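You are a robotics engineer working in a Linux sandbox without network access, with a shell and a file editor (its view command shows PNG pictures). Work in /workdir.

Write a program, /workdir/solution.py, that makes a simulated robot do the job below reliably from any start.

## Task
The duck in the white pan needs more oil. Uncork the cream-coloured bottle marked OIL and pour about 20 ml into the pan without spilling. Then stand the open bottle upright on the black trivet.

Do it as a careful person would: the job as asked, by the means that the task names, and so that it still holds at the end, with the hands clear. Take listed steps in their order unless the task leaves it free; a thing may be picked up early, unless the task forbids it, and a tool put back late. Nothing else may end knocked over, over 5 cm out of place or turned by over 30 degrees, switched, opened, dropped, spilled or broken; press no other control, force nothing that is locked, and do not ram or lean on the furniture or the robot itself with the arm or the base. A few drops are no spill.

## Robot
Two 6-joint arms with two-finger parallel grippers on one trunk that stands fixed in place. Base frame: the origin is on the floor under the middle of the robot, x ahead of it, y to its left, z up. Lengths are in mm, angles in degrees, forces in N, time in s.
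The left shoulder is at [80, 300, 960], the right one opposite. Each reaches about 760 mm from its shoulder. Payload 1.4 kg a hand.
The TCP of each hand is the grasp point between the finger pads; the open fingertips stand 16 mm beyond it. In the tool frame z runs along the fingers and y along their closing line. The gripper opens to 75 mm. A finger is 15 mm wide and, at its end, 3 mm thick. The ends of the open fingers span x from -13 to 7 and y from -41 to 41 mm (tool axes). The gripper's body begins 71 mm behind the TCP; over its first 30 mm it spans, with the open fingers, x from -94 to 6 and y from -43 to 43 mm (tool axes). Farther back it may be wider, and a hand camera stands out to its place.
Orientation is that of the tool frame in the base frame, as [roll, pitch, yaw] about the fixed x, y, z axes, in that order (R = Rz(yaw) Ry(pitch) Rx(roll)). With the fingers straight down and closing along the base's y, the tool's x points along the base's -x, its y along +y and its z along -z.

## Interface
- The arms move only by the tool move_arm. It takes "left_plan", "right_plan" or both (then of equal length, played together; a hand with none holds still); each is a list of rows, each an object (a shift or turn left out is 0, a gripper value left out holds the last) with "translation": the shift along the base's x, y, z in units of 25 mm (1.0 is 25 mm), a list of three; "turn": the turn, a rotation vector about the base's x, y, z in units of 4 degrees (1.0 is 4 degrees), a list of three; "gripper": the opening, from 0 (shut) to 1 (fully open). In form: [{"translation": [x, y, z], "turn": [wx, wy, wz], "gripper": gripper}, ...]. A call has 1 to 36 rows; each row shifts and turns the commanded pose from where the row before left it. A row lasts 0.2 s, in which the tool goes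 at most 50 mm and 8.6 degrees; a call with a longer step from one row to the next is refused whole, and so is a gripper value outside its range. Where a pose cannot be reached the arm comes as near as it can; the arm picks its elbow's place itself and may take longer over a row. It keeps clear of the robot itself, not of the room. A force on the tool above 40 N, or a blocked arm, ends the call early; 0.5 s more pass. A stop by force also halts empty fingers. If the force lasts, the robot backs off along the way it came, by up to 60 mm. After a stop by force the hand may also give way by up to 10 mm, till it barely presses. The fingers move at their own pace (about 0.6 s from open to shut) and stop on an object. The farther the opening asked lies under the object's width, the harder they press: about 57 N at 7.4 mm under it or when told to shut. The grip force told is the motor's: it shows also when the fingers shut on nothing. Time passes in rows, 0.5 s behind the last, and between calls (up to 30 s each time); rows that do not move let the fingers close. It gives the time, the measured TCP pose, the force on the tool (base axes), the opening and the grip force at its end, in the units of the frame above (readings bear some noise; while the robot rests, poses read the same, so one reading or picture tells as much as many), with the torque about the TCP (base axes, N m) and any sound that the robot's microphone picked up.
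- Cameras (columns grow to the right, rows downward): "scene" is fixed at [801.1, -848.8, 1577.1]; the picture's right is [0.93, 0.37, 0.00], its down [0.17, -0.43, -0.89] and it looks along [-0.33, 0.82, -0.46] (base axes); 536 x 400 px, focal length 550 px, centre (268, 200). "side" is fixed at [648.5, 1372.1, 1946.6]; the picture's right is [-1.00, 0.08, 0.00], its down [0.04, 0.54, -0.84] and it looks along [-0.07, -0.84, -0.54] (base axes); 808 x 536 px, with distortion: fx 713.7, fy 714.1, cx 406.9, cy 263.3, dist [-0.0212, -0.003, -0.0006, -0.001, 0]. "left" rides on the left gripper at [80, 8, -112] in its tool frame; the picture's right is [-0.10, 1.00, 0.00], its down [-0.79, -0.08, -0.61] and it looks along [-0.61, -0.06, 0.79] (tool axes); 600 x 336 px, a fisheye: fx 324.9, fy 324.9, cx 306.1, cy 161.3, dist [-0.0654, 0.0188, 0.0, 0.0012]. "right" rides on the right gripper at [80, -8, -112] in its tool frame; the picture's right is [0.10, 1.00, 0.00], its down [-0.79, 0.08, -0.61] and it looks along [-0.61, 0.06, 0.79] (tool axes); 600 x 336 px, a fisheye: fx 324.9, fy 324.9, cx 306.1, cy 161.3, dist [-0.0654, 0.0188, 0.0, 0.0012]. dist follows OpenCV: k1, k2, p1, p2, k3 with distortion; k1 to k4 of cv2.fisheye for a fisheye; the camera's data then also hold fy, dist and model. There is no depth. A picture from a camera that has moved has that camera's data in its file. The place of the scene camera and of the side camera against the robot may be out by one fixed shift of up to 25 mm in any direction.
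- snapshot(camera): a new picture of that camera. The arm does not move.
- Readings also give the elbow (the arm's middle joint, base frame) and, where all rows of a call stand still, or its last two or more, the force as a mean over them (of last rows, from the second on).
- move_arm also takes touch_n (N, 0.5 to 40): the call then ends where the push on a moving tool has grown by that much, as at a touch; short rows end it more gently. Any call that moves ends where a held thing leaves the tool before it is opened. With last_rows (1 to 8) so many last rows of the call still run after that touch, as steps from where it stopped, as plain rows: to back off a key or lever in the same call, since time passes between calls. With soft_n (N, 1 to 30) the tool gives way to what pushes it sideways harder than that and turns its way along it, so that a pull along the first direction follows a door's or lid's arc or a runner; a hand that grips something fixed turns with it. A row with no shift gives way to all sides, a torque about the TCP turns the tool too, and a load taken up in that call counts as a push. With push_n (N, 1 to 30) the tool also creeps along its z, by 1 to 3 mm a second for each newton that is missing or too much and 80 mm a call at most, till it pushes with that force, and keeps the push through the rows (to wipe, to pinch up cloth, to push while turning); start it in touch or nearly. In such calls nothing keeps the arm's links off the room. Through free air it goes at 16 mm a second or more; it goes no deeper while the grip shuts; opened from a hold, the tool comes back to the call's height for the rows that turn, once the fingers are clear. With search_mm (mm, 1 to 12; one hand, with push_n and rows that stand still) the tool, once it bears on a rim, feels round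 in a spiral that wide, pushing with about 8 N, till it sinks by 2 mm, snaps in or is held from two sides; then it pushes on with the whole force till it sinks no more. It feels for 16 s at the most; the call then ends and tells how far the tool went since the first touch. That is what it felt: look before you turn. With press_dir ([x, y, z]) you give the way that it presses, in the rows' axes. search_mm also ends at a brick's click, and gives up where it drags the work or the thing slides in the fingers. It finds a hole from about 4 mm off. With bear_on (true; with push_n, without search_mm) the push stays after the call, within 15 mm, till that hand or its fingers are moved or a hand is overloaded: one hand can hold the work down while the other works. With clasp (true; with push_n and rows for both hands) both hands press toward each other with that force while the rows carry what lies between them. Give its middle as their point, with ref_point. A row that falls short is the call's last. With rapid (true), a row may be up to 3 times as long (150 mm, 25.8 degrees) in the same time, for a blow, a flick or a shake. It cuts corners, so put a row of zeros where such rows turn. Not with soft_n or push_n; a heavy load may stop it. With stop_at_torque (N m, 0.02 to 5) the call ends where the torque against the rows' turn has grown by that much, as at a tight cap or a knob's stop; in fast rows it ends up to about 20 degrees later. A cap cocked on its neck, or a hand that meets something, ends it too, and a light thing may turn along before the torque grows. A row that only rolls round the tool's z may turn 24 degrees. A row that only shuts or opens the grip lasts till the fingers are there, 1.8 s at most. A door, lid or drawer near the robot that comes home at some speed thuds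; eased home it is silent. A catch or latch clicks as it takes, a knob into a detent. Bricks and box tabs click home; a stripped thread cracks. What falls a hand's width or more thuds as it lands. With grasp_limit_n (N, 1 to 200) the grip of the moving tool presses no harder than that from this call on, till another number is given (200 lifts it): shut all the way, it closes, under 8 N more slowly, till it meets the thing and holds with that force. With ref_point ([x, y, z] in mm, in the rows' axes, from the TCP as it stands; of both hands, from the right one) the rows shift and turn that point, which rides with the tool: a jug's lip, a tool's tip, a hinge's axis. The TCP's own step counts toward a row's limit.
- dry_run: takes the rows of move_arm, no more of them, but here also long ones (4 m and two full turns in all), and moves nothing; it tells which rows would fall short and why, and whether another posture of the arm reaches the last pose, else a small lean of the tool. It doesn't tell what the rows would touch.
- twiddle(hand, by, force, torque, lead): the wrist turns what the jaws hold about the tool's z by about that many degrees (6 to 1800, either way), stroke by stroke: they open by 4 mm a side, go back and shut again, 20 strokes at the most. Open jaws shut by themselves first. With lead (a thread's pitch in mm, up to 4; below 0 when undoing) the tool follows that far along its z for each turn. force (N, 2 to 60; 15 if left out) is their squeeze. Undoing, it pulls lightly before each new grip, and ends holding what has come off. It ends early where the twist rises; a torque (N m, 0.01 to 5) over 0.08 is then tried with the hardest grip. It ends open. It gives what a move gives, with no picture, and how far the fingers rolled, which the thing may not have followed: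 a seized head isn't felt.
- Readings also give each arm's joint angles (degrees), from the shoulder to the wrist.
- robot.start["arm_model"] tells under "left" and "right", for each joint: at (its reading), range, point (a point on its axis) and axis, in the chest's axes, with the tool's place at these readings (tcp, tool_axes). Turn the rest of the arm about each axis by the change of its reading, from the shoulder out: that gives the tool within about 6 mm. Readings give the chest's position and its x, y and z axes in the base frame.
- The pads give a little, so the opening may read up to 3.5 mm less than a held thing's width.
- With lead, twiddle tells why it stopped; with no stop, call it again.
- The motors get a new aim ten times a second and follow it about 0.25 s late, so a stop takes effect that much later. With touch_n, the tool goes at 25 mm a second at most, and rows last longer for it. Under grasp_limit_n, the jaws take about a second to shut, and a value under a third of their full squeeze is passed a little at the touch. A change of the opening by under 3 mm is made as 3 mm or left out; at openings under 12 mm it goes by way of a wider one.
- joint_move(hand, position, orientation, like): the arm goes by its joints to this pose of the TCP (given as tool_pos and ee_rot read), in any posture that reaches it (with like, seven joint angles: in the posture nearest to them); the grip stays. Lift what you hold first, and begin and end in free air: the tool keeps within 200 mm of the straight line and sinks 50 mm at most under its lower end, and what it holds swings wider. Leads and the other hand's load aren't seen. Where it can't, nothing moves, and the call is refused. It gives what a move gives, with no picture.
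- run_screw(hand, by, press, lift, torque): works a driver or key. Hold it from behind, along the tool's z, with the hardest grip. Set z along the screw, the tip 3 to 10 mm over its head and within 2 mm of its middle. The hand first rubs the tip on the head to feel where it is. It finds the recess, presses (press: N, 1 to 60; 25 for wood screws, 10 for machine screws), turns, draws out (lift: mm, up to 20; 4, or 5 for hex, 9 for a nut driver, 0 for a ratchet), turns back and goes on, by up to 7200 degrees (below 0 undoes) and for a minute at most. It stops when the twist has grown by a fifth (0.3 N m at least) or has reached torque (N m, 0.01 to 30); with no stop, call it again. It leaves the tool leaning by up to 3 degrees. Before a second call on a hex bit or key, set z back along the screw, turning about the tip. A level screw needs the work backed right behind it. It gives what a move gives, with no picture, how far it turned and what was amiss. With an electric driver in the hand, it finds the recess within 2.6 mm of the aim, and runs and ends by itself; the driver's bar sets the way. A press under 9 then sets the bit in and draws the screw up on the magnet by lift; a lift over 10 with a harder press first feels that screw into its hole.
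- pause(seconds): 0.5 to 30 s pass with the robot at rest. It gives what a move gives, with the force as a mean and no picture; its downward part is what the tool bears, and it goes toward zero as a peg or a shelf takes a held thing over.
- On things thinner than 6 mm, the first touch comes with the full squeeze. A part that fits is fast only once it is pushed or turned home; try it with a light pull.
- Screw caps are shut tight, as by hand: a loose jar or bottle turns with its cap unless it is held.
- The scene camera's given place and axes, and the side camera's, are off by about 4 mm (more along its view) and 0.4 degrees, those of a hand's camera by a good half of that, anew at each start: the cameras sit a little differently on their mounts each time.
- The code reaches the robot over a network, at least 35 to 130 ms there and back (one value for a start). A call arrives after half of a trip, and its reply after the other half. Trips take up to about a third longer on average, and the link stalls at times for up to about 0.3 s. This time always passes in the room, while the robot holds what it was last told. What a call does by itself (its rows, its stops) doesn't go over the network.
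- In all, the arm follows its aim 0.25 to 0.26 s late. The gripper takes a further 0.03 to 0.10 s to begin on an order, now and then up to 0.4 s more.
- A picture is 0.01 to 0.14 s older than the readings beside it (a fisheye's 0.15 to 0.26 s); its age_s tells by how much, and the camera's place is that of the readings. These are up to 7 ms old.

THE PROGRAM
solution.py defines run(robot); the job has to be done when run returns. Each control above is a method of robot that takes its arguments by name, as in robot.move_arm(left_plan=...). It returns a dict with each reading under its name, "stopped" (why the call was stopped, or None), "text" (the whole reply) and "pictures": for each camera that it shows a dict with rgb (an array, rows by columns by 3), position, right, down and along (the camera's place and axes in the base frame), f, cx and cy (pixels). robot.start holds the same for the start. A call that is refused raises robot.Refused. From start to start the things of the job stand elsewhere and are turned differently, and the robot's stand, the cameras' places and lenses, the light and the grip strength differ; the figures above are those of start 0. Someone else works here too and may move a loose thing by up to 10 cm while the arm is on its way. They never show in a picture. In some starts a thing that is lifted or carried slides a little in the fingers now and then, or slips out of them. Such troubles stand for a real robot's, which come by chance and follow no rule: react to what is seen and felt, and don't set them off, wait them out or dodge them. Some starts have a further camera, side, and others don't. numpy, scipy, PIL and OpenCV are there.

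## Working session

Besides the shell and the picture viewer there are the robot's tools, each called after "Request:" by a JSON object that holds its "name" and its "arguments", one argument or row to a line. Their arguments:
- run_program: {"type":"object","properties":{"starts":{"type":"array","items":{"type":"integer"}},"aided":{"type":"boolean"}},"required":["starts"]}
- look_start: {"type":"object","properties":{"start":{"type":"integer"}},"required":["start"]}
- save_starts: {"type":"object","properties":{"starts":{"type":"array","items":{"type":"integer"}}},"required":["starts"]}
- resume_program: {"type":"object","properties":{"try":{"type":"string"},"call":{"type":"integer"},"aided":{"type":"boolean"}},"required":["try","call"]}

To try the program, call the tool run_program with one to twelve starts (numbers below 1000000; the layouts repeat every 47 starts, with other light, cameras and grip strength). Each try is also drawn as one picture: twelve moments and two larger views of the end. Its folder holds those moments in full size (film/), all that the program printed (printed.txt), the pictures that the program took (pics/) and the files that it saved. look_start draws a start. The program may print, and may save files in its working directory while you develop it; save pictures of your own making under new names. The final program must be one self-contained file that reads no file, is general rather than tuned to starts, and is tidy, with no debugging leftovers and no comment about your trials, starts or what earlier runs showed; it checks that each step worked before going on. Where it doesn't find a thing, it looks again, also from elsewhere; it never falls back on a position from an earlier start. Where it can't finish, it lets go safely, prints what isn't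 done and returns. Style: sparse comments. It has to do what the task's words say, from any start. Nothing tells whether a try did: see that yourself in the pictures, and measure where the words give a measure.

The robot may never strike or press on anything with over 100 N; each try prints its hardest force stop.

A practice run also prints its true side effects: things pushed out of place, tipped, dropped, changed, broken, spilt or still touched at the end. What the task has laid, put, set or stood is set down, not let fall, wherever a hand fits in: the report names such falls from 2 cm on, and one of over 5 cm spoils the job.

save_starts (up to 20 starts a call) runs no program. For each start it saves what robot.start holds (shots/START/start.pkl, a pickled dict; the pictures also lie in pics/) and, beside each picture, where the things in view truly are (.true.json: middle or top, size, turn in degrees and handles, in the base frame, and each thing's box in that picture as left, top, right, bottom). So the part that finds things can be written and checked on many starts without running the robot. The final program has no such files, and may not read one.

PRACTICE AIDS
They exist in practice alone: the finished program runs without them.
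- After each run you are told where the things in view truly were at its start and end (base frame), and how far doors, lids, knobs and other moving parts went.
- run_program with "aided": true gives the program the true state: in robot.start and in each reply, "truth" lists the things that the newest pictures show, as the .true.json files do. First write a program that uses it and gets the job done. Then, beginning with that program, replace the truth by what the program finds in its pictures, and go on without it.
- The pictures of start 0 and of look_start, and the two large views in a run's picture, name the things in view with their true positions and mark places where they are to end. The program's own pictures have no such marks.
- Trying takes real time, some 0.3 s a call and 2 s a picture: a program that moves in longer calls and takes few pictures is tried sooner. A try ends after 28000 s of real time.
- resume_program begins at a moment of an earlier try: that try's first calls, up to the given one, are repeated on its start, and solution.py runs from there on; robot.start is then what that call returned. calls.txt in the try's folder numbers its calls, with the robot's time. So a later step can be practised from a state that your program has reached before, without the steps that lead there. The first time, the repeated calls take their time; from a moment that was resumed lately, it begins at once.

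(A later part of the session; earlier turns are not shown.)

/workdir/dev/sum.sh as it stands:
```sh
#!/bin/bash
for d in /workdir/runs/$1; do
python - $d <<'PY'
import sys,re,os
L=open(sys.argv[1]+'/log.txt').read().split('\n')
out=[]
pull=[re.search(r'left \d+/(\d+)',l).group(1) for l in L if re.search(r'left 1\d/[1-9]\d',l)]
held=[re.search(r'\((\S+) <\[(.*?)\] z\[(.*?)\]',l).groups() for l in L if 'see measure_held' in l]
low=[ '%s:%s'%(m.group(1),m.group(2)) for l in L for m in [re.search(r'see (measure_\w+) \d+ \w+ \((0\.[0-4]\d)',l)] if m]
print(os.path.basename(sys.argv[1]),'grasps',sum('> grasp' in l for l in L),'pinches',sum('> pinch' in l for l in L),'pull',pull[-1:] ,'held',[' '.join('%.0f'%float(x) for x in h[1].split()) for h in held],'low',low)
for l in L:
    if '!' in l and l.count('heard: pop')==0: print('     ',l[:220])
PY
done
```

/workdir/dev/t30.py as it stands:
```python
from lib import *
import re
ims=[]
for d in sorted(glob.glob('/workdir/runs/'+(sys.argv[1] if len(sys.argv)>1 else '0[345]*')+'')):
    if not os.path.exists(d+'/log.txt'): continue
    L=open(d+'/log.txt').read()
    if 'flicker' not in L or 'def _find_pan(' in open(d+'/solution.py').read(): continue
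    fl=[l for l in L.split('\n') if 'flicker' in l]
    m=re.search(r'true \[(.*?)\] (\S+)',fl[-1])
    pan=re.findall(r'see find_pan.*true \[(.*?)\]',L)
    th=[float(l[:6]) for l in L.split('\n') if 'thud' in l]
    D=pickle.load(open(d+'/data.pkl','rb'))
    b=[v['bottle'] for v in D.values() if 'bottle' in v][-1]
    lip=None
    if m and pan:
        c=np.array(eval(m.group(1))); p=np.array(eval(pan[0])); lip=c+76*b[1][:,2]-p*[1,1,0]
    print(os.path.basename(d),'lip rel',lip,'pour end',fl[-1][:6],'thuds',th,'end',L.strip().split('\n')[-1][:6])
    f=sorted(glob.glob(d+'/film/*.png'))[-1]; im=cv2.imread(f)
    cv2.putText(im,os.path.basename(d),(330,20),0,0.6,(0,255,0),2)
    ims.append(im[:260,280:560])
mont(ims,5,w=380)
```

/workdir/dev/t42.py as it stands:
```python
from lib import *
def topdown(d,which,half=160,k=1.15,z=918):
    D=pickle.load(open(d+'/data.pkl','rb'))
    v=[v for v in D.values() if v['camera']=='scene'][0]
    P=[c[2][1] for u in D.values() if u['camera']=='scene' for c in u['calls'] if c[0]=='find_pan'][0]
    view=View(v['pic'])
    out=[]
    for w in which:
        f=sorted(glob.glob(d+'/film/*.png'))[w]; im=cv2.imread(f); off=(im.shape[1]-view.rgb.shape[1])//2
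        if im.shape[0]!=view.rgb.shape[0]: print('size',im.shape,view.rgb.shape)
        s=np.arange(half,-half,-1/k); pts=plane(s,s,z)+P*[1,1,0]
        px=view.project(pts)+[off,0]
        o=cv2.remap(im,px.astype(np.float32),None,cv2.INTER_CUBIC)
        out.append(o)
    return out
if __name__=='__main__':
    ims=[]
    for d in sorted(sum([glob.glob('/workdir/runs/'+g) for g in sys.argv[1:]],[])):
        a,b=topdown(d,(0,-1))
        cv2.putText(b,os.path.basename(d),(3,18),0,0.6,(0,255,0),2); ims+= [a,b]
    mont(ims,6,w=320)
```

Request:
{"name": "run_program", "arguments": {
  "starts": [94,96,97,99,100,104,106,110,95,105,98,101],
  "aided": true
}}

```text
start 94: the program ran to its end; ended at 247 s after 337 calls; force stops 0; side effects: none; picture: runs/051_start94/film.png
truly, at the start (base frame, mm): oil bottle middle [420.0, -154.0, 976.0], turned 37.0 degrees; shallow casserole pan middle [770.0, -60.0, 934.0], turned -90.0 degrees; trivet top [430.0, 206.0, 918.0], turned -119.0 degrees; trivet middle [430.0, 206.0, 909.0], turned -119.0 degrees; cork stopper middle [420.0, -154.0, 1055.0], turned 37.0 degrees; top drawer unit drawer middle [640.0, 400.0, 777.0], slid to 0.0 (shut 0.0, open 635.0); slotted turner middle [758.0, 267.0, 916.0], turned -2.0 degrees; steel mixing bowl middle [715.0, 450.0, 950.0], turned -90.0 degrees
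truly, at the end (base frame, mm): oil bottle middle [426.0, -150.0, 976.0], turned 21.0 degrees; shallow casserole pan middle [770.0, -60.0, 934.0], turned -90.0 degrees; trivet top [430.0, 206.0, 918.0], turned -119.0 degrees; trivet middle [430.0, 206.0, 909.0], turned -119.0 degrees; cork stopper middle [482.0, 446.0, 912.0], turned -97.0 degrees; right zone key middle [624.0, -200.0, 905.0], slid to -0.0 (shut 0.0, open 2.0); middle zone key middle [624.0, -145.0, 905.0], slid to -0.0 (shut 0.0, open 2.0); left zone key middle [624.0, -90.0, 905.0], slid to -0.0 (shut 0.0, open 2.0); plus key middle [624.0, -25.0, 905.0], slid to -0.0 (shut 0.0, open 2.0); duck piece middle [665.0, -86.0, 921.0], turned -90.0 degrees; duck piece middle [680.0, -140.0, 921.0], turned -90.0 degrees; minus key middle [624.0, 15.0, 905.0], slid to -0.0 (shut 0.0, open 2.0); duck piece middle [688.0, -105.0, 923.0], turned -87.0 degrees; duck piece middle [704.0, -158.0, 924.0], turned -90.0 degrees; duck piece middle [686.0, -57.0, 919.0], turned -91.0 degrees; duck piece middle [704.0, -120.0, 920.0], turned -90.0 degrees
truly, parts that move: top drawer unit drawer slides from 0 (shut) to 635 (open) mm: 0 at the start, 0 to 0 on the way, 0 at the end; right zone key slides from 0 (shut) to 2 (open) mm: -0 at the start, -0 to -0 on the way, -0 at the end; middle zone key slides from 0 (shut) to 2 (open) mm: -0 at the start, -0 to -0 on the way, -0 at the end; left zone key slides from 0 (shut) to 2 (open) mm: -0 at the start, -0 to -0 on the way, -0 at the end; plus key slides from 0 (shut) to 2 (open) mm: -0 at the start, -0 to -0 on the way, -0 at the end; minus key slides from 0 (shut) to 2 (open) mm: -0 at the start, -0 to -0 on the way, -0 at the end; hob power key slides from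 0 (shut) to 2 (open) mm: -0 at the start, -0 to -0 on the way, -0 at the end
Not done: stand the bottle on the trivet (the bottle could not be brought onto the trivet).

start 96: the program ran to its end; ended at 201 s after 285 calls; force stops 0; side effects: none; picture: runs/051_start96/film.png
truly, at the start (base frame, mm): oil bottle middle [441.0, -26.0, 976.0], turned 151.0 degrees; shallow casserole pan middle [770.0, -60.0, 934.0], turned -90.0 degrees; trivet top [417.0, 137.0, 918.0], turned 106.0 degrees; trivet middle [417.0, 137.0, 909.0], turned 106.0 degrees; cork stopper middle [441.0, -26.0, 1055.0], turned 151.0 degrees; hob power key middle [624.0, 60.0, 905.0], slid to -0.0 (shut 0.0, open 2.0); top drawer unit drawer middle [640.0, 400.0, 777.0], slid to 0.0 (shut 0.0, open 635.0); slotted turner middle [758.0, 267.0, 916.0], turned -2.0 degrees; steel mixing bowl middle [715.0, 450.0, 950.0], turned -90.0 degrees; minus key middle [624.0, 15.0, 905.0], slid to -0.0 (shut 0.0, open 2.0)
truly, at the end (base frame, mm): oil bottle middle [419.0, 143.0, 994.0], turned 140.0 degrees; shallow casserole pan middle [770.0, -60.0, 934.0], turned -90.0 degrees; trivet top [417.0, 137.0, 918.0], turned 106.0 degrees; trivet middle [417.0, 137.0, 909.0], turned 106.0 degrees; cork stopper middle [442.0, 345.0, 913.0], turned -87.0 degrees; hob power key middle [624.0, 60.0, 905.0], slid to -0.0 (shut 0.0, open 2.0); minus key middle [624.0, 15.0, 905.0], slid to -0.0 (shut 0.0, open 2.0); plus key middle [624.0, -25.0, 905.0], slid to -0.0 (shut 0.0, open 2.0); left zone key middle [624.0, -90.0, 905.0], slid to -0.0 (shut 0.0, open 2.0); duck piece middle [683.0, -2.0, 924.0], turned -113.0 degrees; duck piece middle [702.0, 3.0, 922.0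], turned -76.0 degrees; duck piece middle [672.0, -90.0, 922.0], turned 169.0 degrees; middle zone key middle [624.0, -145.0, 905.0], slid to -0.0 (shut 0.0, open 2.0); duck piece middle [695.0, -45.0, 920.0], turned -65.0 degrees; duck piece middle [709.0, 18.0, 922.0], turned -79.0 degrees; duck piece middle [696.0, -104.0, 924.0], turned -179.0 degrees
truly, parts that move: hob power key slides from 0 (shut) to 2 (open) mm: -0 at the start, -0 to -0 on the way, -0 at the end; top drawer unit drawer slides from 0 (shut) to 635 (open) mm: 0 at the start, 0 to 0 on the way, 0 at the end; minus key slides from 0 (shut) to 2 (open) mm: -0 at the start, -0 to -0 on the way, -0 at the end; middle zone key slides from 0 (shut) to 2 (open) mm: -0 at the start, -0 to -0 on the way, -0 at the end; left zone key slides from 0 (shut) to 2 (open) mm: -0 at the start, -0 to -0 on the way, -0 at the end; right zone key slides from 0 (shut) to 2 (open) mm: -0 at the start, -0 to -0 on the way, -0 at the end; plus key slides from 0 (shut) to 2 (open) mm: -0 at the start, -0 to -0 on the way, -0 at the end

start 97: the program ran to its end; ended at 194 s after 324 calls; force stops 0; side effects: none; picture: runs/051_start97/film.png
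truly, at the start (base frame, mm): oil bottle middle [480.0, -133.0, 976.0], turned 20.0 degrees; shallow casserole pan middle [770.0, -60.0, 934.0], turned -90.0 degrees; trivet top [421.0, 147.0, 918.0], turned -53.0 degrees; trivet middle [421.0, 147.0, 909.0], turned -53.0 degrees; cork stopper middle [480.0, -133.0, 1055.0], turned 20.0 degrees; hob power key middle [624.0, 60.0, 905.0], slid to -0.0 (shut 0.0, open 2.0); top drawer unit drawer middle [640.0, 400.0, 777.0], slid to 0.0 (shut 0.0, open 635.0); slotted turner middle [758.0, 267.0, 916.0], turned -2.0 degrees; steel mixing bowl middle [715.0, 450.0, 950.0], turned -90.0 degrees; minus key middle [624.0, 15.0, 905.0], slid to -0.0 (shut 0.0, open 2.0)
truly, at the end (base frame, mm): oil bottle middle [415.0, 145.0, 994.0], turned 53.0 degrees; shallow casserole pan middle [770.0, -60.0, 934.0], turned -90.0 degrees; trivet top [421.0, 147.0, 918.0], turned -53.0 degrees; trivet middle [421.0, 147.0, 909.0], turned -53.0 degrees; cork stopper middle [433.0, 350.0, 913.0], turned -172.0 degrees; hob power key middle [624.0, 60.0, 905.0], slid to -0.0 (shut 0.0, open 2.0); minus key middle [624.0, 15.0, 905.0], slid to -0.0 (shut 0.0, open 2.0); plus key middle [624.0, -25.0, 905.0], slid to -0.0 (shut 0.0, open 2.0); duck piece middle [668.0, 4.0, 924.0], turned -90.0 degrees; left zone key middle [624.0, -90.0, 905.0], slid to -0.0 (shut 0.0, open 2.0); duck piece middle [691.0, 6.0, 920.0], turned -90.0 degrees; duck piece middle [698.0, 43.0, 924.0], turned -91.0 degrees; duck piece middle [665.0, -86.0, 921.0], turned -90.0 degrees; duck piece middle [685.0, -57.0, 919.0], turned -90.0 degrees; duck piece middle [706.0, 16.0, 920.0], turned -90.0 degrees; duck piece middle [729.0, 52.0, 925.0],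 turned -90.0 degrees
truly, parts that move: hob power key slides from 0 (shut) to 2 (open) mm: -0 at the start, -0 to -0 on the way, -0 at the end; top drawer unit drawer slides from 0 (shut) to 635 (open) mm: 0 at the start, 0 to 0 on the way, 0 at the end; minus key slides from 0 (shut) to 2 (open) mm: -0 at the start, -0 to -0 on the way, -0 at the end; right zone key slides from 0 (shut) to 2 (open) mm: -0 at the start, -0 to -0 on the way, -0 at the end; middle zone key slides from 0 (shut) to 2 (open) mm: -0 at the start, -0 to -0 on the way, -0 at the end; left zone key slides from 0 (shut) to 2 (open) mm: -0 at the start, -0 to -0 on the way, -0 at the end; plus key slides from 0 (shut) to 2 (open) mm: -0 at the start, -0 to -0 on the way, -0 at the end

start 99: the program ran to its end; ended at 194 s after 253 calls; force stops 0; side effects: none; picture: runs/051_start99/film.png
truly, at the start (base frame, mm): oil bottle middle [514.0, -132.0, 976.0], turned 63.0 degrees; shallow casserole pan middle [770.0, -60.0, 934.0], turned -90.0 degrees; trivet top [460.0, 27.0, 918.0], turned -108.0 degrees; trivet middle [460.0, 27.0, 909.0], turned -108.0 degrees; hob power key middle [624.0, 60.0, 905.0], slid to -0.0 (shut 0.0, open 2.0); cork stopper middle [514.0, -132.0, 1055.0], turned 63.0 degrees; top drawer unit drawer middle [640.0, 400.0, 777.0], slid to 0.0 (shut 0.0, open 635.0); slotted turner middle [758.0, 267.0, 916.0], turned -2.0 degrees; minus key middle [624.0, 15.0, 905.0], slid to -0.0 (shut 0.0, open 2.0); steel mixing bowl middle [715.0, 450.0, 950.0], turned -90.0 degrees
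truly, at the end (base frame, mm): oil bottle middle [474.0, 40.0, 994.0], turned 42.0 degrees; shallow casserole pan middle [770.0, -60.0, 934.0], turned -90.0 degrees; trivet top [460.0, 27.0, 918.0], turned -108.0 degrees; trivet middle [460.0, 27.0, 909.0], turned -108.0 degrees; cork stopper middle [482.0, 235.0, 913.0], turned 175.0 degrees; plus key middle [624.0, -25.0, 905.0], slid to -0.0 (shut 0.0, open 2.0); minus key middle [624.0, 15.0, 905.0], slid to -0.0 (shut 0.0, open 2.0); left zone key middle [624.0, -90.0, 905.0], slid to -0.0 (shut 0.0, open 2.0); hob power key middle [624.0, 60.0, 905.0], slid to -0.0 (shut 0.0, open 2.0); middle zone key middle [624.0, -145.0, 905.0], slid to -0.0 (shut 0.0, open 2.0); duck piece middle [668.0, 4.0, 924.0], turned -90.0 degrees; duck piece middle [665.0, -86.0, 921.0], turned -90.0 degrees; duck piece middle [685.0, -57.0, 919.0], turned -90.0 degrees; duck piece middle [691.0, 6.0, 920.0], turned -90.0 degrees; right zone key middle [624.0, -200.0, 905.0], slid to -0.0 (shut 0.0, open 2.0); duck piece middle [680.0, -140.0, 921.0], turned -90.0 degrees
truly, parts that move: hob power key slides from 0 (shut) to 2 (open) mm: -0 at the start, -0 to -0 on the way, -0 at the end; top drawer unit drawer slides from 0 (shut) to 635 (open) mm: 0 at the start, 0 to 0 on the way, 0 at the end; minus key slides from 0 (shut) to 2 (open) mm: -0 at the start, -0 to -0 on the way, -0 at the end; right zone key slides from 0 (shut) to 2 (open) mm: -0 at the start, -0 to -0 on the way, -0 at the end; middle zone key slides from 0 (shut) to 2 (open) mm: -0 at the start, -0 to -0 on the way, -0 at the end; left zone key slides from 0 (shut) to 2 (open) mm: -0 at the start, -0 to -0 on the way, -0 at the end; plus key slides from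 0 (shut) to 2 (open) mm: -0 at the start, -0 to -0 on the way, -0 at the end

start 100: the program ran to its end; ended at 201 s after 300 calls; force stops 0; side effects: none; picture: runs/051_start100/film.png
truly, at the start (base frame, mm): oil bottle middle [397.0, -158.0, 976.0], turned -64.0 degrees; shallow casserole pan middle [770.0, -60.0, 934.0], turned -90.0 degrees; trivet top [426.0, 28.0, 918.0], turned 129.0 degrees; trivet middle [426.0, 28.0, 909.0], turned 129.0 degrees; cork stopper middle [397.0, -158.0, 1055.0], turned -64.0 degrees; hob power key middle [624.0, 60.0, 905.0], slid to -0.0 (shut 0.0, open 2.0); top drawer unit drawer middle [640.0, 400.0, 777.0], slid to 0.0 (shut 0.0, open 635.0); slotted turner middle [758.0, 267.0, 916.0], turned -2.0 degrees; steel mixing bowl middle [715.0, 450.0, 950.0], turned -90.0 degrees; minus key middle [624.0, 15.0, 905.0], slid to -0.0 (shut 0.0, open 2.0)
truly, at the end (base frame, mm): oil bottle middle [433.0, 31.0, 994.0], turned -46.0 degrees; shallow casserole pan middle [770.0, -60.0, 934.0], turned -90.0 degrees; trivet top [426.0, 28.0, 918.0], turned 129.0 degrees; trivet middle [426.0, 28.0, 909.0], turned 129.0 degrees; cork stopper middle [448.0, 233.0, 913.0], turned 81.0 degrees; plus key middle [624.0, -25.0, 905.0], slid to -0.0 (shut 0.0, open 2.0); minus key middle [624.0, 15.0, 905.0], slid to -0.0 (shut 0.0, open 2.0); left zone key middle [624.0, -90.0, 905.0], slid to -0.0 (shut 0.0, open 2.0); hob power key middle [624.0, 60.0, 905.0], slid to -0.0 (shut 0.0, open 2.0); middle zone key middle [624.0, -145.0, 905.0], slid to -0.0 (shut 0.0, open 2.0); duck piece middle [668.0, 4.0, 924.0], turned -90.0 degrees; duck piece middle [665.0, -86.0, 921.0], turned -90.0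 degrees; duck piece middle [685.0, -57.0, 919.0], turned -90.0 degrees; right zone key middle [624.0, -200.0, 905.0], slid to -0.0 (shut 0.0, open 2.0); duck piece middle [691.0, 6.0, 920.0], turned -90.0 degrees; duck piece middle [680.0, -140.0, 921.0], turned -90.0 degrees
truly, parts that move: hob power key slides from 0 (shut) to 2 (open) mm: -0 at the start, -0 to -0 on the way, -0 at the end; top drawer unit drawer slides from 0 (shut) to 635 (open) mm: 0 at the start, 0 to 0 on the way, 0 at the end; minus key slides from 0 (shut) to 2 (open) mm: -0 at the start, -0 to -0 on the way, -0 at the end; right zone key slides from 0 (shut) to 2 (open) mm: -0 at the start, -0 to -0 on the way, -0 at the end; middle zone key slides from 0 (shut) to 2 (open) mm: -0 at the start, -0 to -0 on the way, -0 at the end; left zone key slides from 0 (shut) to 2 (open) mm: -0 at the start, -0 to -0 on the way, -0 at the end; plus key slides from 0 (shut) to 2 (open) mm: -0 at the start, -0 to -0 on the way, -0 at the end

start 104: the program ran to its end; ended at 194 s after 308 calls; force stops 0; side effects: none; picture: runs/051_start104/film.png
truly, at the start (base frame, mm): oil bottle middle [514.0, -119.0, 976.0], turned 45.0 degrees; shallow casserole pan middle [770.0, -60.0, 934.0], turned -90.0 degrees; trivet top [430.0, 80.0, 918.0], turned -90.0 degrees; trivet middle [430.0, 80.0, 909.0], turned -90.0 degrees; hob power key middle [624.0, 60.0, 905.0], slid to -0.0 (shut 0.0, open 2.0); cork stopper middle [514.0, -119.0, 1055.0], turned 45.0 degrees; top drawer unit drawer middle [640.0, 400.0, 777.0], slid to 0.0 (shut 0.0, open 635.0); slotted turner middle [758.0, 267.0, 916.0], turned -2.0 degrees; steel mixing bowl middle [715.0, 450.0, 950.0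], turned -90.0 degrees; minus key middle [624.0, 15.0, 905.0], slid to -0.0 (shut 0.0, open 2.0)
truly, at the end (base frame, mm): oil bottle middle [439.0, 61.0, 994.0], turned 48.0 degrees; shallow casserole pan middle [770.0, -60.0, 934.0], turned -90.0 degrees; trivet top [430.0, 80.0, 918.0], turned -90.0 degrees; trivet middle [430.0, 80.0, 909.0], turned -90.0 degrees; cork stopper middle [452.0, 275.0, 913.0], turned 178.0 degrees; plus key middle [624.0, -25.0, 905.0], slid to -0.0 (shut 0.0, open 2.0); minus key middle [624.0, 15.0, 905.0], slid to -0.0 (shut 0.0, open 2.0); hob power key middle [624.0, 60.0, 905.0], slid to -0.0 (shut 0.0, open 2.0); left zone key middle [624.0, -90.0, 905.0], slid to -0.0 (shut 0.0, open 2.0); middle zone key middle [624.0, -145.0, 905.0], slid to -0.0 (shut 0.0, open 2.0); duck piece middle [668.0, 4.0, 924.0], turned -90.0 degrees; duck piece middle [665.0, -86.0, 921.0], turned -90.0 degrees; duck piece middle [685.0, -57.0, 919.0], turned -90.0 degrees; duck piece middle [691.0, 6.0, 920.0], turned -90.0 degrees; right zone key middle [624.0, -200.0, 905.0], slid to -0.0 (shut 0.0, open 2.0); duck piece middle [698.0, 43.0, 924.0], turned -90.0 degrees
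truly, parts that move: hob power key slides from 0 (shut) to 2 (open) mm: -0 at the start, -0 to -0 on the way, -0 at the end; top drawer unit drawer slides from 0 (shut) to 635 (open) mm: 0 at the start, 0 to 0 on the way, 0 at the end; minus key slides from 0 (shut) to 2 (open) mm: -0 at the start, -0 to -0 on the way, -0 at the end; right zone key slides from 0 (shut) to 2 (open) mm: -0 at the start, -0 to -0 on the way, -0 at the end; middle zone key slides from 0 (shut) to 2 (open) mm: -0 at the start, -0 to -0 on the way, -0 at the end; left zone key slides from 0 (shut) to 2 (open) mm: -0 at the start, -0 to -0 on the way, -0 at the end; plus key slides from 0 (shut) to 2 (open) mm: -0 at the start, -0 to -0 on the way, -0 at the end

start 106: the program ran to its end; ended at 183 s after 271 calls; force stops 0; side effects: none; picture: runs/051_start106/film.png
truly, at the start (base frame, mm): oil bottle middle [441.0, -158.0, 976.0], turned -95.0 degrees; shallow casserole pan middle [770.0, -60.0, 934.0], turned -90.0 degrees; trivet top [456.0, 154.0, 918.0], turned 66.0 degrees; trivet middle [456.0, 154.0, 909.0], turned 66.0 degrees; cork stopper middle [441.0, -158.0, 1055.0], turned -95.0 degrees; hob power key middle [624.0, 60.0, 905.0], slid to -0.0 (shut 0.0, open 2.0); top drawer unit drawer middle [640.0, 400.0, 777.0], slid to 0.0 (shut 0.0, open 635.0); slotted turner middle [758.0, 267.0, 916.0], turned -2.0 degrees; steel mixing bowl middle [715.0, 450.0, 950.0], turned -90.0 degrees; minus key middle [624.0, 15.0, 905.0], slid to -0.0 (shut 0.0, open 2.0)
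truly, at the end (base frame, mm): oil bottle middle [465.0, 148.0, 994.0], turned -40.0 degrees; shallow casserole pan middle [770.0, -60.0, 934.0], turned -90.0 degrees; trivet top [456.0, 154.0, 918.0], turned 66.0 degrees; trivet middle [456.0, 154.0, 909.0], turned 66.0 degrees; hob power key middle [624.0, 60.0, 905.0], slid to -0.0 (shut 0.0, open 2.0); minus key middle [624.0, 15.0, 905.0], slid to -0.0 (shut 0.0, open 2.0); plus key middle [624.0, -25.0, 905.0], slid to -0.0 (shut 0.0, open 2.0); duck piece middle [660.0, -22.0, 929.0], turned 116.0 degrees; cork stopper middle [530.0, 410.0, 913.0], turned 101.0 degrees; duck piece middle [669.0, 5.0, 924.0], turned -91.0 degrees; left zone key middle [624.0, -90.0, 905.0], slid to -0.0 (shut 0.0, open 2.0); duck piece middle [698.0, 43.0, 924.0], turned -91.0 degrees; duck piece middle [691.0, 6.0, 920.0], turned -90.0 degrees; duck piece middle [689.0, -41.0, 929.0], turned 108.0 degrees; duck piece middle [705.0, 17.0, 920.0], turned -91.0 degrees; duck piece middle [666.0, -86.0, 921.0], turned -104.0 degrees
truly, parts that move: hob power key slides from 0 (shut) to 2 (open) mm: -0 at the start, -0 to -0 on the way, -0 at the end; top drawer unit drawer slides from 0 (shut) to 635 (open) mm: 0 at the start, 0 to 0 on the way, 0 at the end; minus key slides from 0 (shut) to 2 (open) mm: -0 at the start, -0 to -0 on the way, -0 at the end; right zone key slides from 0 (shut) to 2 (open) mm: -0 at the start, -0 to -0 on the way, -0 at the end; middle zone key slides from 0 (shut) to 2 (open) mm: -0 at the start, -0 to -0 on the way, -0 at the end; left zone key slides from 0 (shut) to 2 (open) mm: -0 at the start, -0 to -0 on the way, -0 at the end; plus key slides from 0 (shut) to 2 (open) mm: -0 at the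 start, -0 to -0 on the way, -0 at the end

start 110: the program ran to its end; ended at 179 s after 279 calls; force stops 0; side effects: none; picture: runs/051_start110/film.png
truly, at the start (base frame, mm): oil bottle middle [502.0, -92.0, 976.0], turned 103.0 degrees; shallow casserole pan middle [770.0, -60.0, 934.0], turned -90.0 degrees; trivet top [438.0, 88.0, 918.0], turned -78.0 degrees; trivet middle [438.0, 88.0, 909.0], turned -78.0 degrees; hob power key middle [624.0, 60.0, 905.0], slid to -0.0 (shut 0.0, open 2.0); top drawer unit drawer middle [640.0, 400.0, 777.0], slid to 0.0 (shut 0.0, open 635.0); slotted turner middle [758.0, 267.0, 916.0], turned -2.0 degrees; steel mixing bowl middle [715.0, 450.0, 950.0], turned -90.0 degrees; cork stopper middle [502.0, -92.0, 1055.0], turned 103.0 degrees
truly, at the end (base frame, mm): oil bottle middle [431.0, 65.0, 994.0], turned 137.0 degrees; shallow casserole pan middle [770.0, -60.0, 934.0], turned -90.0 degrees; trivet top [438.0, 88.0, 918.0], turned -78.0 degrees; trivet middle [438.0, 88.0, 909.0], turned -78.0 degrees; cork stopper middle [456.0, 281.0, 913.0], turned -93.0 degrees; plus key middle [624.0, -25.0, 905.0], slid to -0.0 (shut 0.0, open 2.0); minus key middle [624.0, 15.0, 905.0], slid to -0.0 (shut 0.0, open 2.0); hob power key middle [624.0, 60.0, 905.0], slid to -0.0 (shut 0.0, open 2.0); left zone key middle [624.0, -90.0, 905.0], slid to -0.0 (shut 0.0, open 2.0); duck piece middle [668.0, 4.0, 924.0], turned -90.0 degrees; middle zone key middle [624.0, -145.0, 905.0], slid to -0.0 (shut 0.0, open 2.0); duck piece middle [665.0, -86.0, 921.0], turned -90.0 degrees; duck piece middle [685.0, -57.0, 919.0], turned -90.0 degrees; duck piece middle [691.0, 6.0, 920.0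], turned -90.0 degrees; right zone key middle [624.0, -200.0, 905.0], slid to -0.0 (shut 0.0, open 2.0); duck piece middle [698.0, 43.0, 924.0], turned -90.0 degrees
truly, parts that move: hob power key slides from 0 (shut) to 2 (open) mm: -0 at the start, -0 to -0 on the way, -0 at the end; top drawer unit drawer slides from 0 (shut) to 635 (open) mm: 0 at the start, 0 to 0 on the way, 0 at the end; middle zone key slides from 0 (shut) to 2 (open) mm: -0 at the start, -0 to -0 on the way, -0 at the end; right zone key slides from 0 (shut) to 2 (open) mm: -0 at the start, -0 to -0 on the way, -0 at the end; left zone key slides from 0 (shut) to 2 (open) mm: -0 at the start, -0 to -0 on the way, -0 at the end; plus key slides from 0 (shut) to 2 (open) mm: -0 at the start, -0 to -0 on the way, -0 at the end; minus key slides from 0 (shut) to 2 (open) mm: -0 at the start, -0 to -0 on the way, -0 at the end

start 95: the program ran to its end; ended at 205 s after 307 calls; force stops 0; side effects: duck was pushed out of place; duck was pushed out of place; duck was pushed out of place; duck was pushed out of place; duck was pushed out of place; duck was pushed out of place; picture: runs/051_start95/film.png
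truly, at the start (base frame, mm): oil bottle middle [414.0, -125.0, 976.0], turned -96.0 degrees; shallow casserole pan middle [770.0, -110.0, 934.0], turned -90.0 degrees; trivet top [418.0, 130.0, 918.0], turned 164.0 degrees; trivet middle [418.0, 130.0, 909.0], turned 164.0 degrees; cork stopper middle [414.0, -125.0, 1055.0], turned -96.0 degrees; top drawer unit drawer middle [640.0, 350.0, 777.0], slid to 0.0 (shut 0.0, open 635.0); steel mixing bowl middle [715.0, 400.0, 950.0], turned -90.0 degrees; slotted turner middle [758.0, 217.0, 916.0], turned -2.0 degrees; hob power key middle [624.0, 10.0, 905.0], slid to -0.0 (shut 0.0, open 2.0)
truly, at the end (base frame, mm): oil bottle middle [409.0, 141.0, 994.0], turned -39.0 degrees; shallow casserole pan middle [770.0, -110.0, 934.0], turned -90.0 degrees; trivet top [418.0, 130.0, 918.0], turned 164.0 degrees; trivet middle [418.0, 130.0, 909.0], turned 164.0 degrees; cork stopper middle [431.0, 337.0, 913.0], turned 95.0 degrees; hob power key middle [624.0, 10.0, 905.0], slid to -0.0 (shut 0.0, open 2.0); minus key middle [624.0, -35.0, 905.0], slid to -0.0 (shut 0.0, open 2.0); plus key middle [624.0, -75.0, 905.0], slid to -0.0 (shut 0.0, open 2.0); duck piece middle [669.0, -46.0, 924.0], turned -94.0 degrees; duck piece middle [698.0, -7.0, 924.0], turned -91.0 degrees; left zone key middle [624.0, -140.0, 905.0], slid to -0.0 (shut 0.0, open 2.0); duck piece middle [691.0, -43.0, 920.0], turned -86.0 degrees; duck piece middle [706.0, -34.0, 920.0], turned -90.0 degrees; duck piece middle [685.0, -108.0, 922.0], turned -102.0 degrees; duck piece middle [730.0, 2.0, 925.0], turned -90.0 degrees; duck piece middle [672.0, -140.0, 923.0], turned -99.0 degrees
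truly, parts that move: top drawer unit drawer slides from 0 (shut) to 635 (open) mm: 0 at the start, 0 to 0 on the way, 0 at the end; hob power key slides from 0 (shut) to 2 (open) mm: -0 at the start, -0 to -0 on the way, -0 at the end; middle zone key slides from 0 (shut) to 2 (open) mm: -0 at the start, -0 to -0 on the way, -0 at the end; left zone key slides from 0 (shut) to 2 (open) mm: -0 at the start, -0 to -0 on the way, -0 at the end; right zone key slides from 0 (shut) to 2 (open) mm: -0 at the start, -0 to -0 on the way, -0 at the end; plus key slides from 0 (shut) to 2 (open) mm: -0 at the start, -0 to -0 on the way, -0 at the end; minus key slides from 0 (shut) to 2 (open) mm: -0 at the start, -0 to -0 on the way, -0 at the end

start 105: the program ran to its end; ended at 216 s after 352 calls; force stops 0; side effects: none; picture: runs/051_start105/film.png
truly, at the start (base frame, mm): oil bottle middle [402.0, -116.0, 976.0], turned -17.0 degrees; shallow casserole pan middle [770.0, -160.0, 934.0], turned -90.0 degrees; trivet top [435.0, 53.0, 918.0], turned 162.0 degrees; trivet middle [435.0, 53.0, 909.0], turned 162.0 degrees; cork stopper middle [402.0, -116.0, 1055.0], turned -17.0 degrees; steel mixing bowl middle [715.0, 350.0, 950.0], turned -90.0 degrees; top drawer unit drawer middle [640.0, 300.0, 777.0], slid to 0.0 (shut 0.0, open 635.0); right zone key middle [624.0, -300.0, 905.0], slid to -0.0 (shut 0.0, open 2.0)
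truly, at the end (base frame, mm): oil bottle middle [441.0, 66.0, 994.0], turned 45.0 degrees; shallow casserole pan middle [770.0, -160.0, 934.0], turned -90.0 degrees; trivet top [435.0, 53.0, 918.0], turned 162.0 degrees; trivet middle [435.0, 53.0, 909.0], turned 162.0 degrees; cork stopper middle [466.0, 270.0, 913.0], turned 176.0 degrees; hob power key middle [624.0, -40.0, 905.0], slid to -0.0 (shut 0.0, open 2.0); minus key middle [624.0, -85.0, 905.0], slid to -0.0 (shut 0.0, open 2.0); plus key middle [624.0, -125.0, 905.0], slid to -0.0 (shut 0.0, open 2.0); duck piece middle [668.0, -96.0, 924.0], turned -90.0 degrees; left zone key middle [624.0, -190.0, 905.0], slid to -0.0 (shut 0.0, open 2.0); duck piece middle [691.0, -94.0, 920.0], turned -90.0 degrees; duck piece middle [706.0, -84.0, 920.0], turned -90.0 degrees; duck piece middle [685.0, -157.0, 919.0], turned -90.0 degrees; duck piece middle [665.0, -186.0, 921.0], turned -90.0 degrees; duck piece middle [729.0, -48.0, 925.0], turned -90.0 degrees; middle zone key middle [624.0, -245.0, 905.0], slid to -0.0 (shut 0.0, open 2.0)
truly, parts that move: top drawer unit drawer slides from 0 (shut) to 635 (open) mm: 0 at the start, 0 to 0 on the way, 0 at the end; right zone key slides from 0 (shut) to 2 (open) mm: -0 at the start, -0 to -0 on the way, -0 at the end; left zone key slides from 0 (shut) to 2 (open) mm: -0 at the start, -0 to -0 on the way, -0 at the end; plus key slides from 0 (shut) to 2 (open) mm: -0 at the start, -0 to -0 on the way, -0 at the end; middle zone key slides from 0 (shut) to 2 (open) mm: -0 at the start, -0 to -0 on the way, -0 at the end; minus key slides from 0 (shut) to 2 (open) mm: -0 at the start, -0 to -0 on the way, -0 at the end; hob power key slides from 0 (shut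) to 2 (open) mm: -0 at the start, -0 to -0 on the way, -0 at the end

start 98: the program ran to its end; ended at 194 s after 303 calls; force stops 0; side effects: none; picture: runs/051_start98/film.png
truly, at the start (base frame, mm): oil bottle middle [451.0, -75.0, 976.0], turned 77.0 degrees; shallow casserole pan middle [770.0, 40.0, 934.0], turned -90.0 degrees; trivet top [476.0, 121.0, 918.0], turned 66.0 degrees; trivet middle [476.0, 121.0, 909.0], turned 66.0 degrees; hob power key middle [624.0, 160.0, 905.0], slid to -0.0 (shut 0.0, open 2.0); minus key middle [624.0, 115.0, 905.0], slid to -0.0 (shut 0.0, open 2.0); cork stopper middle [451.0, -75.0, 1055.0], turned 77.0 degrees; plus key middle [624.0, 75.0, 905.0], slid to -0.0 (shut 0.0, open 2.0); duck piece middle [668.0, 104.0, 924.0], turned -90.0 degrees; duck piece middle [698.0, 143.0, 924.0], turned -90.0 degrees; slotted turner middle [758.0, 367.0, 916.0], turned -2.0 degrees; duck piece middle [691.0, 106.0, 920.0], turned -90.0 degrees
truly, at the end (base frame, mm): oil bottle middle [482.0, 134.0, 994.0], turned 135.0 degrees; shallow casserole pan middle [770.0, 40.0, 934.0], turned -90.0 degrees; trivet top [476.0, 121.0, 918.0], turned 66.0 degrees; trivet middle [476.0, 121.0, 909.0], turned 66.0 degrees; plus key middle [624.0, 75.0, 905.0], slid to -0.0 (shut 0.0, open 2.0); left zone key middle [624.0, 10.0, 905.0], slid to -0.0 (shut 0.0, open 2.0); cork stopper middle [521.0, 337.0, 911.0], turned -95.0 degrees; minus key middle [624.0, 115.0, 905.0], slid to -0.0 (shut 0.0, open 2.0); hob power key middle [624.0, 160.0, 905.0], slid to -0.0 (shut 0.0, open 2.0); middle zone key middle [624.0, -45.0, 905.0], slid to -0.0 (shut 0.0, open 2.0); duck piece middle [675.0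, 102.0, 924.0], turned -145.0 degrees; right zone key middle [624.0, -100.0, 905.0], slid to -0.0 (shut 0.0, open 2.0); duck piece middle [699.0, 52.0, 921.0], turned 126.0 degrees; duck piece middle [686.0, -39.0, 922.0], turned -71.0 degrees; duck piece middle [698.0, 143.0, 924.0], turned -91.0 degrees; duck piece middle [705.0, 103.0, 920.0], turned -77.0 degrees
truly, parts that move: hob power key slides from 0 (shut) to 2 (open) mm: -0 at the start, -0 to -0 on the way, -0 at the end; minus key slides from 0 (shut) to 2 (open) mm: -0 at the start, -0 to -0 on the way, -0 at the end; plus key slides from 0 (shut) to 2 (open) mm: -0 at the start, -0 to -0 on the way, -0 at the end; right zone key slides from 0 (shut) to 2 (open) mm: -0 at the start, -0 to -0 on the way, -0 at the end; middle zone key slides from 0 (shut) to 2 (open) mm: -0 at the start, -0 to -0 on the way, -0 at the end; left zone key slides from 0 (shut) to 2 (open) mm: -0 at the start, -0 to -0 on the way, -0 at the end; top pan drawer unit pan drawer slides from 0 (shut) to 635 (open) mm: 0 at the start, 0 to 0 on the way, 0 at the end; top drawer unit drawer slides from 0 (shut) to 635 (open) mm: 0 at the start, 0 to 0 on the way, 0 at the end

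start 101: the program ran to its end; ended at 177 s after 271 calls; force stops 0; side effects: none; picture: runs/051_start101/film.png
truly, at the start (base frame, mm): oil bottle middle [422.0, -183.0, 976.0], turned 53.0 degrees; shallow casserole pan middle [820.0, -210.0, 934.0], turned -90.0 degrees; trivet top [482.0, 28.0, 918.0], turned -110.0 degrees; cork stopper middle [422.0, -183.0, 1055.0], turned 53.0 degrees; trivet middle [482.0, 28.0, 909.0], turned -110.0 degrees; middle zone key middle [674.0, -295.0, 905.0], slid to -0.0 (shut 0.0, open 2.0); right zone key middle [674.0, -350.0, 905.0], slid to -0.0 (shut 0.0, open 2.0); left zone key middle [674.0, -240.0, 905.0], slid to -0.0 (shut 0.0, open 2.0); plus key middle [674.0, -175.0, 905.0], slid to -0.0 (shut 0.0, open 2.0); top drawer unit drawer middle [690.0, 250.0, 777.0], slid to 0.0 (shut 0.0, open 635.0); minus key middle [674.0, -135.0, 905.0], slid to -0.0 (shut 0.0, open 2.0); duck piece middle [715.0, -236.0, 921.0], turned -90.0 degrees; hob power key middle [674.0, -90.0, 905.0], slid to -0.0 (shut 0.0, open 2.0); duck piece middle [730.0, -290.0, 921.0], turned -90.0 degrees; top pan drawer unit pan drawer middle [689.0, -450.0, 776.0], slid to 0.0 (shut 0.0, open 635.0); duck piece middle [735.0, -207.0, 919.0], turned -90.0 degrees
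truly, at the end (base frame, mm): oil bottle middle [482.0, 28.0, 994.0], turned 38.0 degrees; shallow casserole pan middle [820.0, -210.0, 934.0], turned -90.0 degrees; trivet top [482.0, 28.0, 918.0], turned -110.0 degrees; trivet middle [482.0, 28.0, 909.0], turned -110.0 degrees; cork stopper middle [502.0, 224.0, 913.0], turned 169.0 degrees; hob power key middle [674.0, -90.0, 905.0], slid to -0.0 (shut 0.0, open 2.0); minus key middle [674.0, -135.0, 905.0], slid to -0.0 (shut 0.0, open 2.0); plus key middle [674.0, -175.0, 905.0], slid to -0.0 (shut 0.0, open 2.0); duck piece middle [718.0, -146.0, 924.0], turned -90.0 degrees; left zone key middle [674.0, -240.0, 905.0], slid to -0.0 (shut 0.0, open 2.0); duck piece middle [748.0, -107.0, 924.0], turned -91.0 degrees; duck piece middle [741.0, -144.0, 920.0], turned -90.0 degrees; duck piece middle [756.0, -134.0, 920.0], turned -90.0 degrees; duck piece middle [735.0, -207.0, 919.0], turned -90.0 degrees; duck piece middle [715.0, -236.0, 921.0], turned -90.0 degrees; duck piece middle [779.0, -98.0, 925.0], turned -90.0 degrees
truly, parts that move: middle zone key slides from 0 (shut) to 2 (open) mm: -0 at the start, -0 to -0 on the way, -0 at the end; right zone key slides from 0 (shut) to 2 (open) mm: -0 at the start, -0 to -0 on the way, -0 at the end; left zone key slides from 0 (shut) to 2 (open) mm: -0 at the start, -0 to -0 on the way, -0 at the end; plus key slides from 0 (shut) to 2 (open) mm: -0 at the start, -0 to -0 on the way, -0 at the end; top drawer unit drawer slides from 0 (shut) to 635 (open) mm: 0 at the start, 0 to 0 on the way, 0 at the end; minus key slides from 0 (shut) to 2 (open) mm: -0 at the start, -0 to -0 on the way, -0 at the end; hob power key slides from 0 (shut) to 2 (open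) mm: -0 at the start, -0 to -0 on the way, -0 at the end; top pan drawer unit pan drawer slides from 0 (shut) to 635 (open) mm: 0 at the start, 0 to 0 on the way, 0 at the end
```

```bash
cd /workdir/dev; python t30.py '051*'; python t42.py '051*'; ./sum.sh '051*' | cut -c1-260
```

```text
051_start100 lip rel [ -26.    -5.4 1018.9] pour end  166.6 thuds [] end  200.2
051_start101 lip rel [ -44.4  -13.8 1031.5] pour end  142.1 thuds [] end  176.4
051_start104 lip rel [ -29.6   -5.9 1024.1] pour end  162.1 thuds [] end  192.9
051_start105 lip rel [ -26.5  -14.8 1040. ] pour end  184.1 thuds [] end  215.2
051_start106 lip rel [ -26.5  -21.8 1041.1] pour end  151.8 thuds [] end  182.3
051_start110 lip rel [ -23.   -14.8 1041.4] pour end  148.4 thuds [] end  178.6
051_start94 lip rel [ -33.   -11.4 1037.9] pour end  157.5 thuds [] end  247.2
051_start95 lip rel [ -31.5   -9.1 1032.8] pour end  170.3 thuds [] end  204.0
051_start96 lip rel [ -32.   -20.7 1035.6] pour end  168.8 thuds [187.7] end  200.5
051_start97 lip rel [ -30.4  -11.8 1023. ] pour end  163.1 thuds [] end  193.2
051_start98 lip rel [ -61.1  -25.9 1029.2] pour end  165.3 thuds [185.0, 187.9] end  193.7
051_start99 lip rel [ -20.5  -30.1 1057. ] pour end  160.7 thuds [] end  193.4
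051_start100 grasps 1 pinches 1 pull ['14'] held ['79 -1 26', '82 0 30', '84 -0 35', '84 -0 36', '83 -0 39', '85 -0 38', '85 1 38'] low ['measure_held:0.46', 'measure_held:0.37', 'measure_held:0.48', 'measure_held:0.48', 'measure_open:0.46', 'measure_open:0.49
051_start101 grasps 1 pinches 1 pull ['14'] held ['82 1 29', '83 1 28', '82 1 27', '82 -0 28', '81 -0 28', '81 0 27', '102 -0 32'] low ['measure_held:0.41', 'measure_held:0.39', 'measure_held:0.40', 'measure_open:0.48', 'measure_open:0.44', 'measure_open:0.48'
051_start104 grasps 1 pinches 1 pull ['22'] held ['83 2 28', '84 -0 30', '83 -1 30', '82 -2 30', '82 -2 31', '83 -1 30', '86 0 32'] low ['measure_held:0.49', 'measure_open:0.45', 'measure_open:0.45', 'measure_open:0.47']
051_start105 grasps 2 pinches 1 pull ['18'] held ['81 0 24', '84 -0 25', '83 -0 24', '82 -1 23', '81 -2 24', '84 -2 27', '85 -0 28', '85 0 28'] low ['measure_held:0.40', 'measure_held:0.49', 'measure_open:0.38', 'measure_open:0.46', 'measure_open:0.48']
        22.8    ! stopped in row 6 (right hand): the held thing left the tool; the commanded pose is now the measured one ['stopped in row 6 (right hand): the held thing left the tool; the commanded pose is now the measured on
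051_start106 grasps 1 pinches 1 pull ['20'] held ['82 1 26', '83 1 26', '82 1 26', '86 -0 29', '88 -0 35', '88 -1 34', '89 1 35'] low ['measure_held:0.44', 'measure_held:0.48', 'measure_open:0.45', 'measure_open:0.44']
051_start110 grasps 1 pinches 1 pull ['14'] held ['82 1 28', '83 -0 26', '83 -0 24', '81 -2 24', '80 -2 24', '85 1 26', '84 1 26'] low ['measure_corked:0.46', 'measure_corked:0.49', 'measure_close:0.49', 'measure_held:0.37', 'measure_held:0.42', 'measure_held:
051_start94 grasps 1 pinches 1 pull ['24'] held ['83 -0 24', '83 -0 23', '81 -0 22', '81 -3 23', '80 -2 23', '81 -0 20', '82 0 23', '83 -0 23', '82 -0 24', '84 -0 23', '82 -0 23', '84 -0 23', '82 -0 23', '83 -0 21'] low ['measure_held:0.46', 'measure_held:0.49
051_start95 grasps 1 pinches 1 pull ['26'] held ['83 -1 27', '83 -0 25', '83 -1 25', '82 -1 26', '82 -1 26', '83 -0 26', '84 1 26'] low ['measure_held:0.48', 'measure_held:0.45', 'measure_open:0.45', 'measure_open:0.46']
051_start96 grasps 1 pinches 1 pull ['16'] held ['83 -1 27', '80 -1 23', '80 -1 23', '80 -1 24', '79 -1 25', '80 -1 23', '79 -0 22'] low ['measure_held:0.42', 'measure_held:0.48', 'measure_held:0.47', 'measure_held:0.45', 'measure_open:0.45']
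       187.7    ! None ['heard: thud']
051_start97 grasps 1 pinches 1 pull ['22'] held ['80 2 29', '80 2 27', '79 2 28', '80 1 28', '80 1 30', '80 1 28', '80 2 27'] low ['measure_held:0.40', 'measure_open:0.42', 'measure_open:0.45']
051_start98 grasps 1 pinches 1 pull ['24'] held ['81 -1 26', '82 -0 24', '82 -1 23', '81 -2 22', '81 -2 24', '81 -1 24', '82 0 22'] low ['measure_held:0.49', 'measure_held:0.49', 'measure_held:0.49']
       185.0    ! None ['heard: thud']
       187.9    ! None ['heard: thud']
051_start99 grasps 1 pinches 1 pull ['22'] held ['84 0 26', '81 -0 32', '86 0 31', '85 -2 31', '85 -2 39', '88 1 49', '86 -0 47'] low ['measure_held:0.45', 'measure_held:0.47', 'measure_held:0.42', 'measure_open:0.47', 'measure_open:0.47']
```

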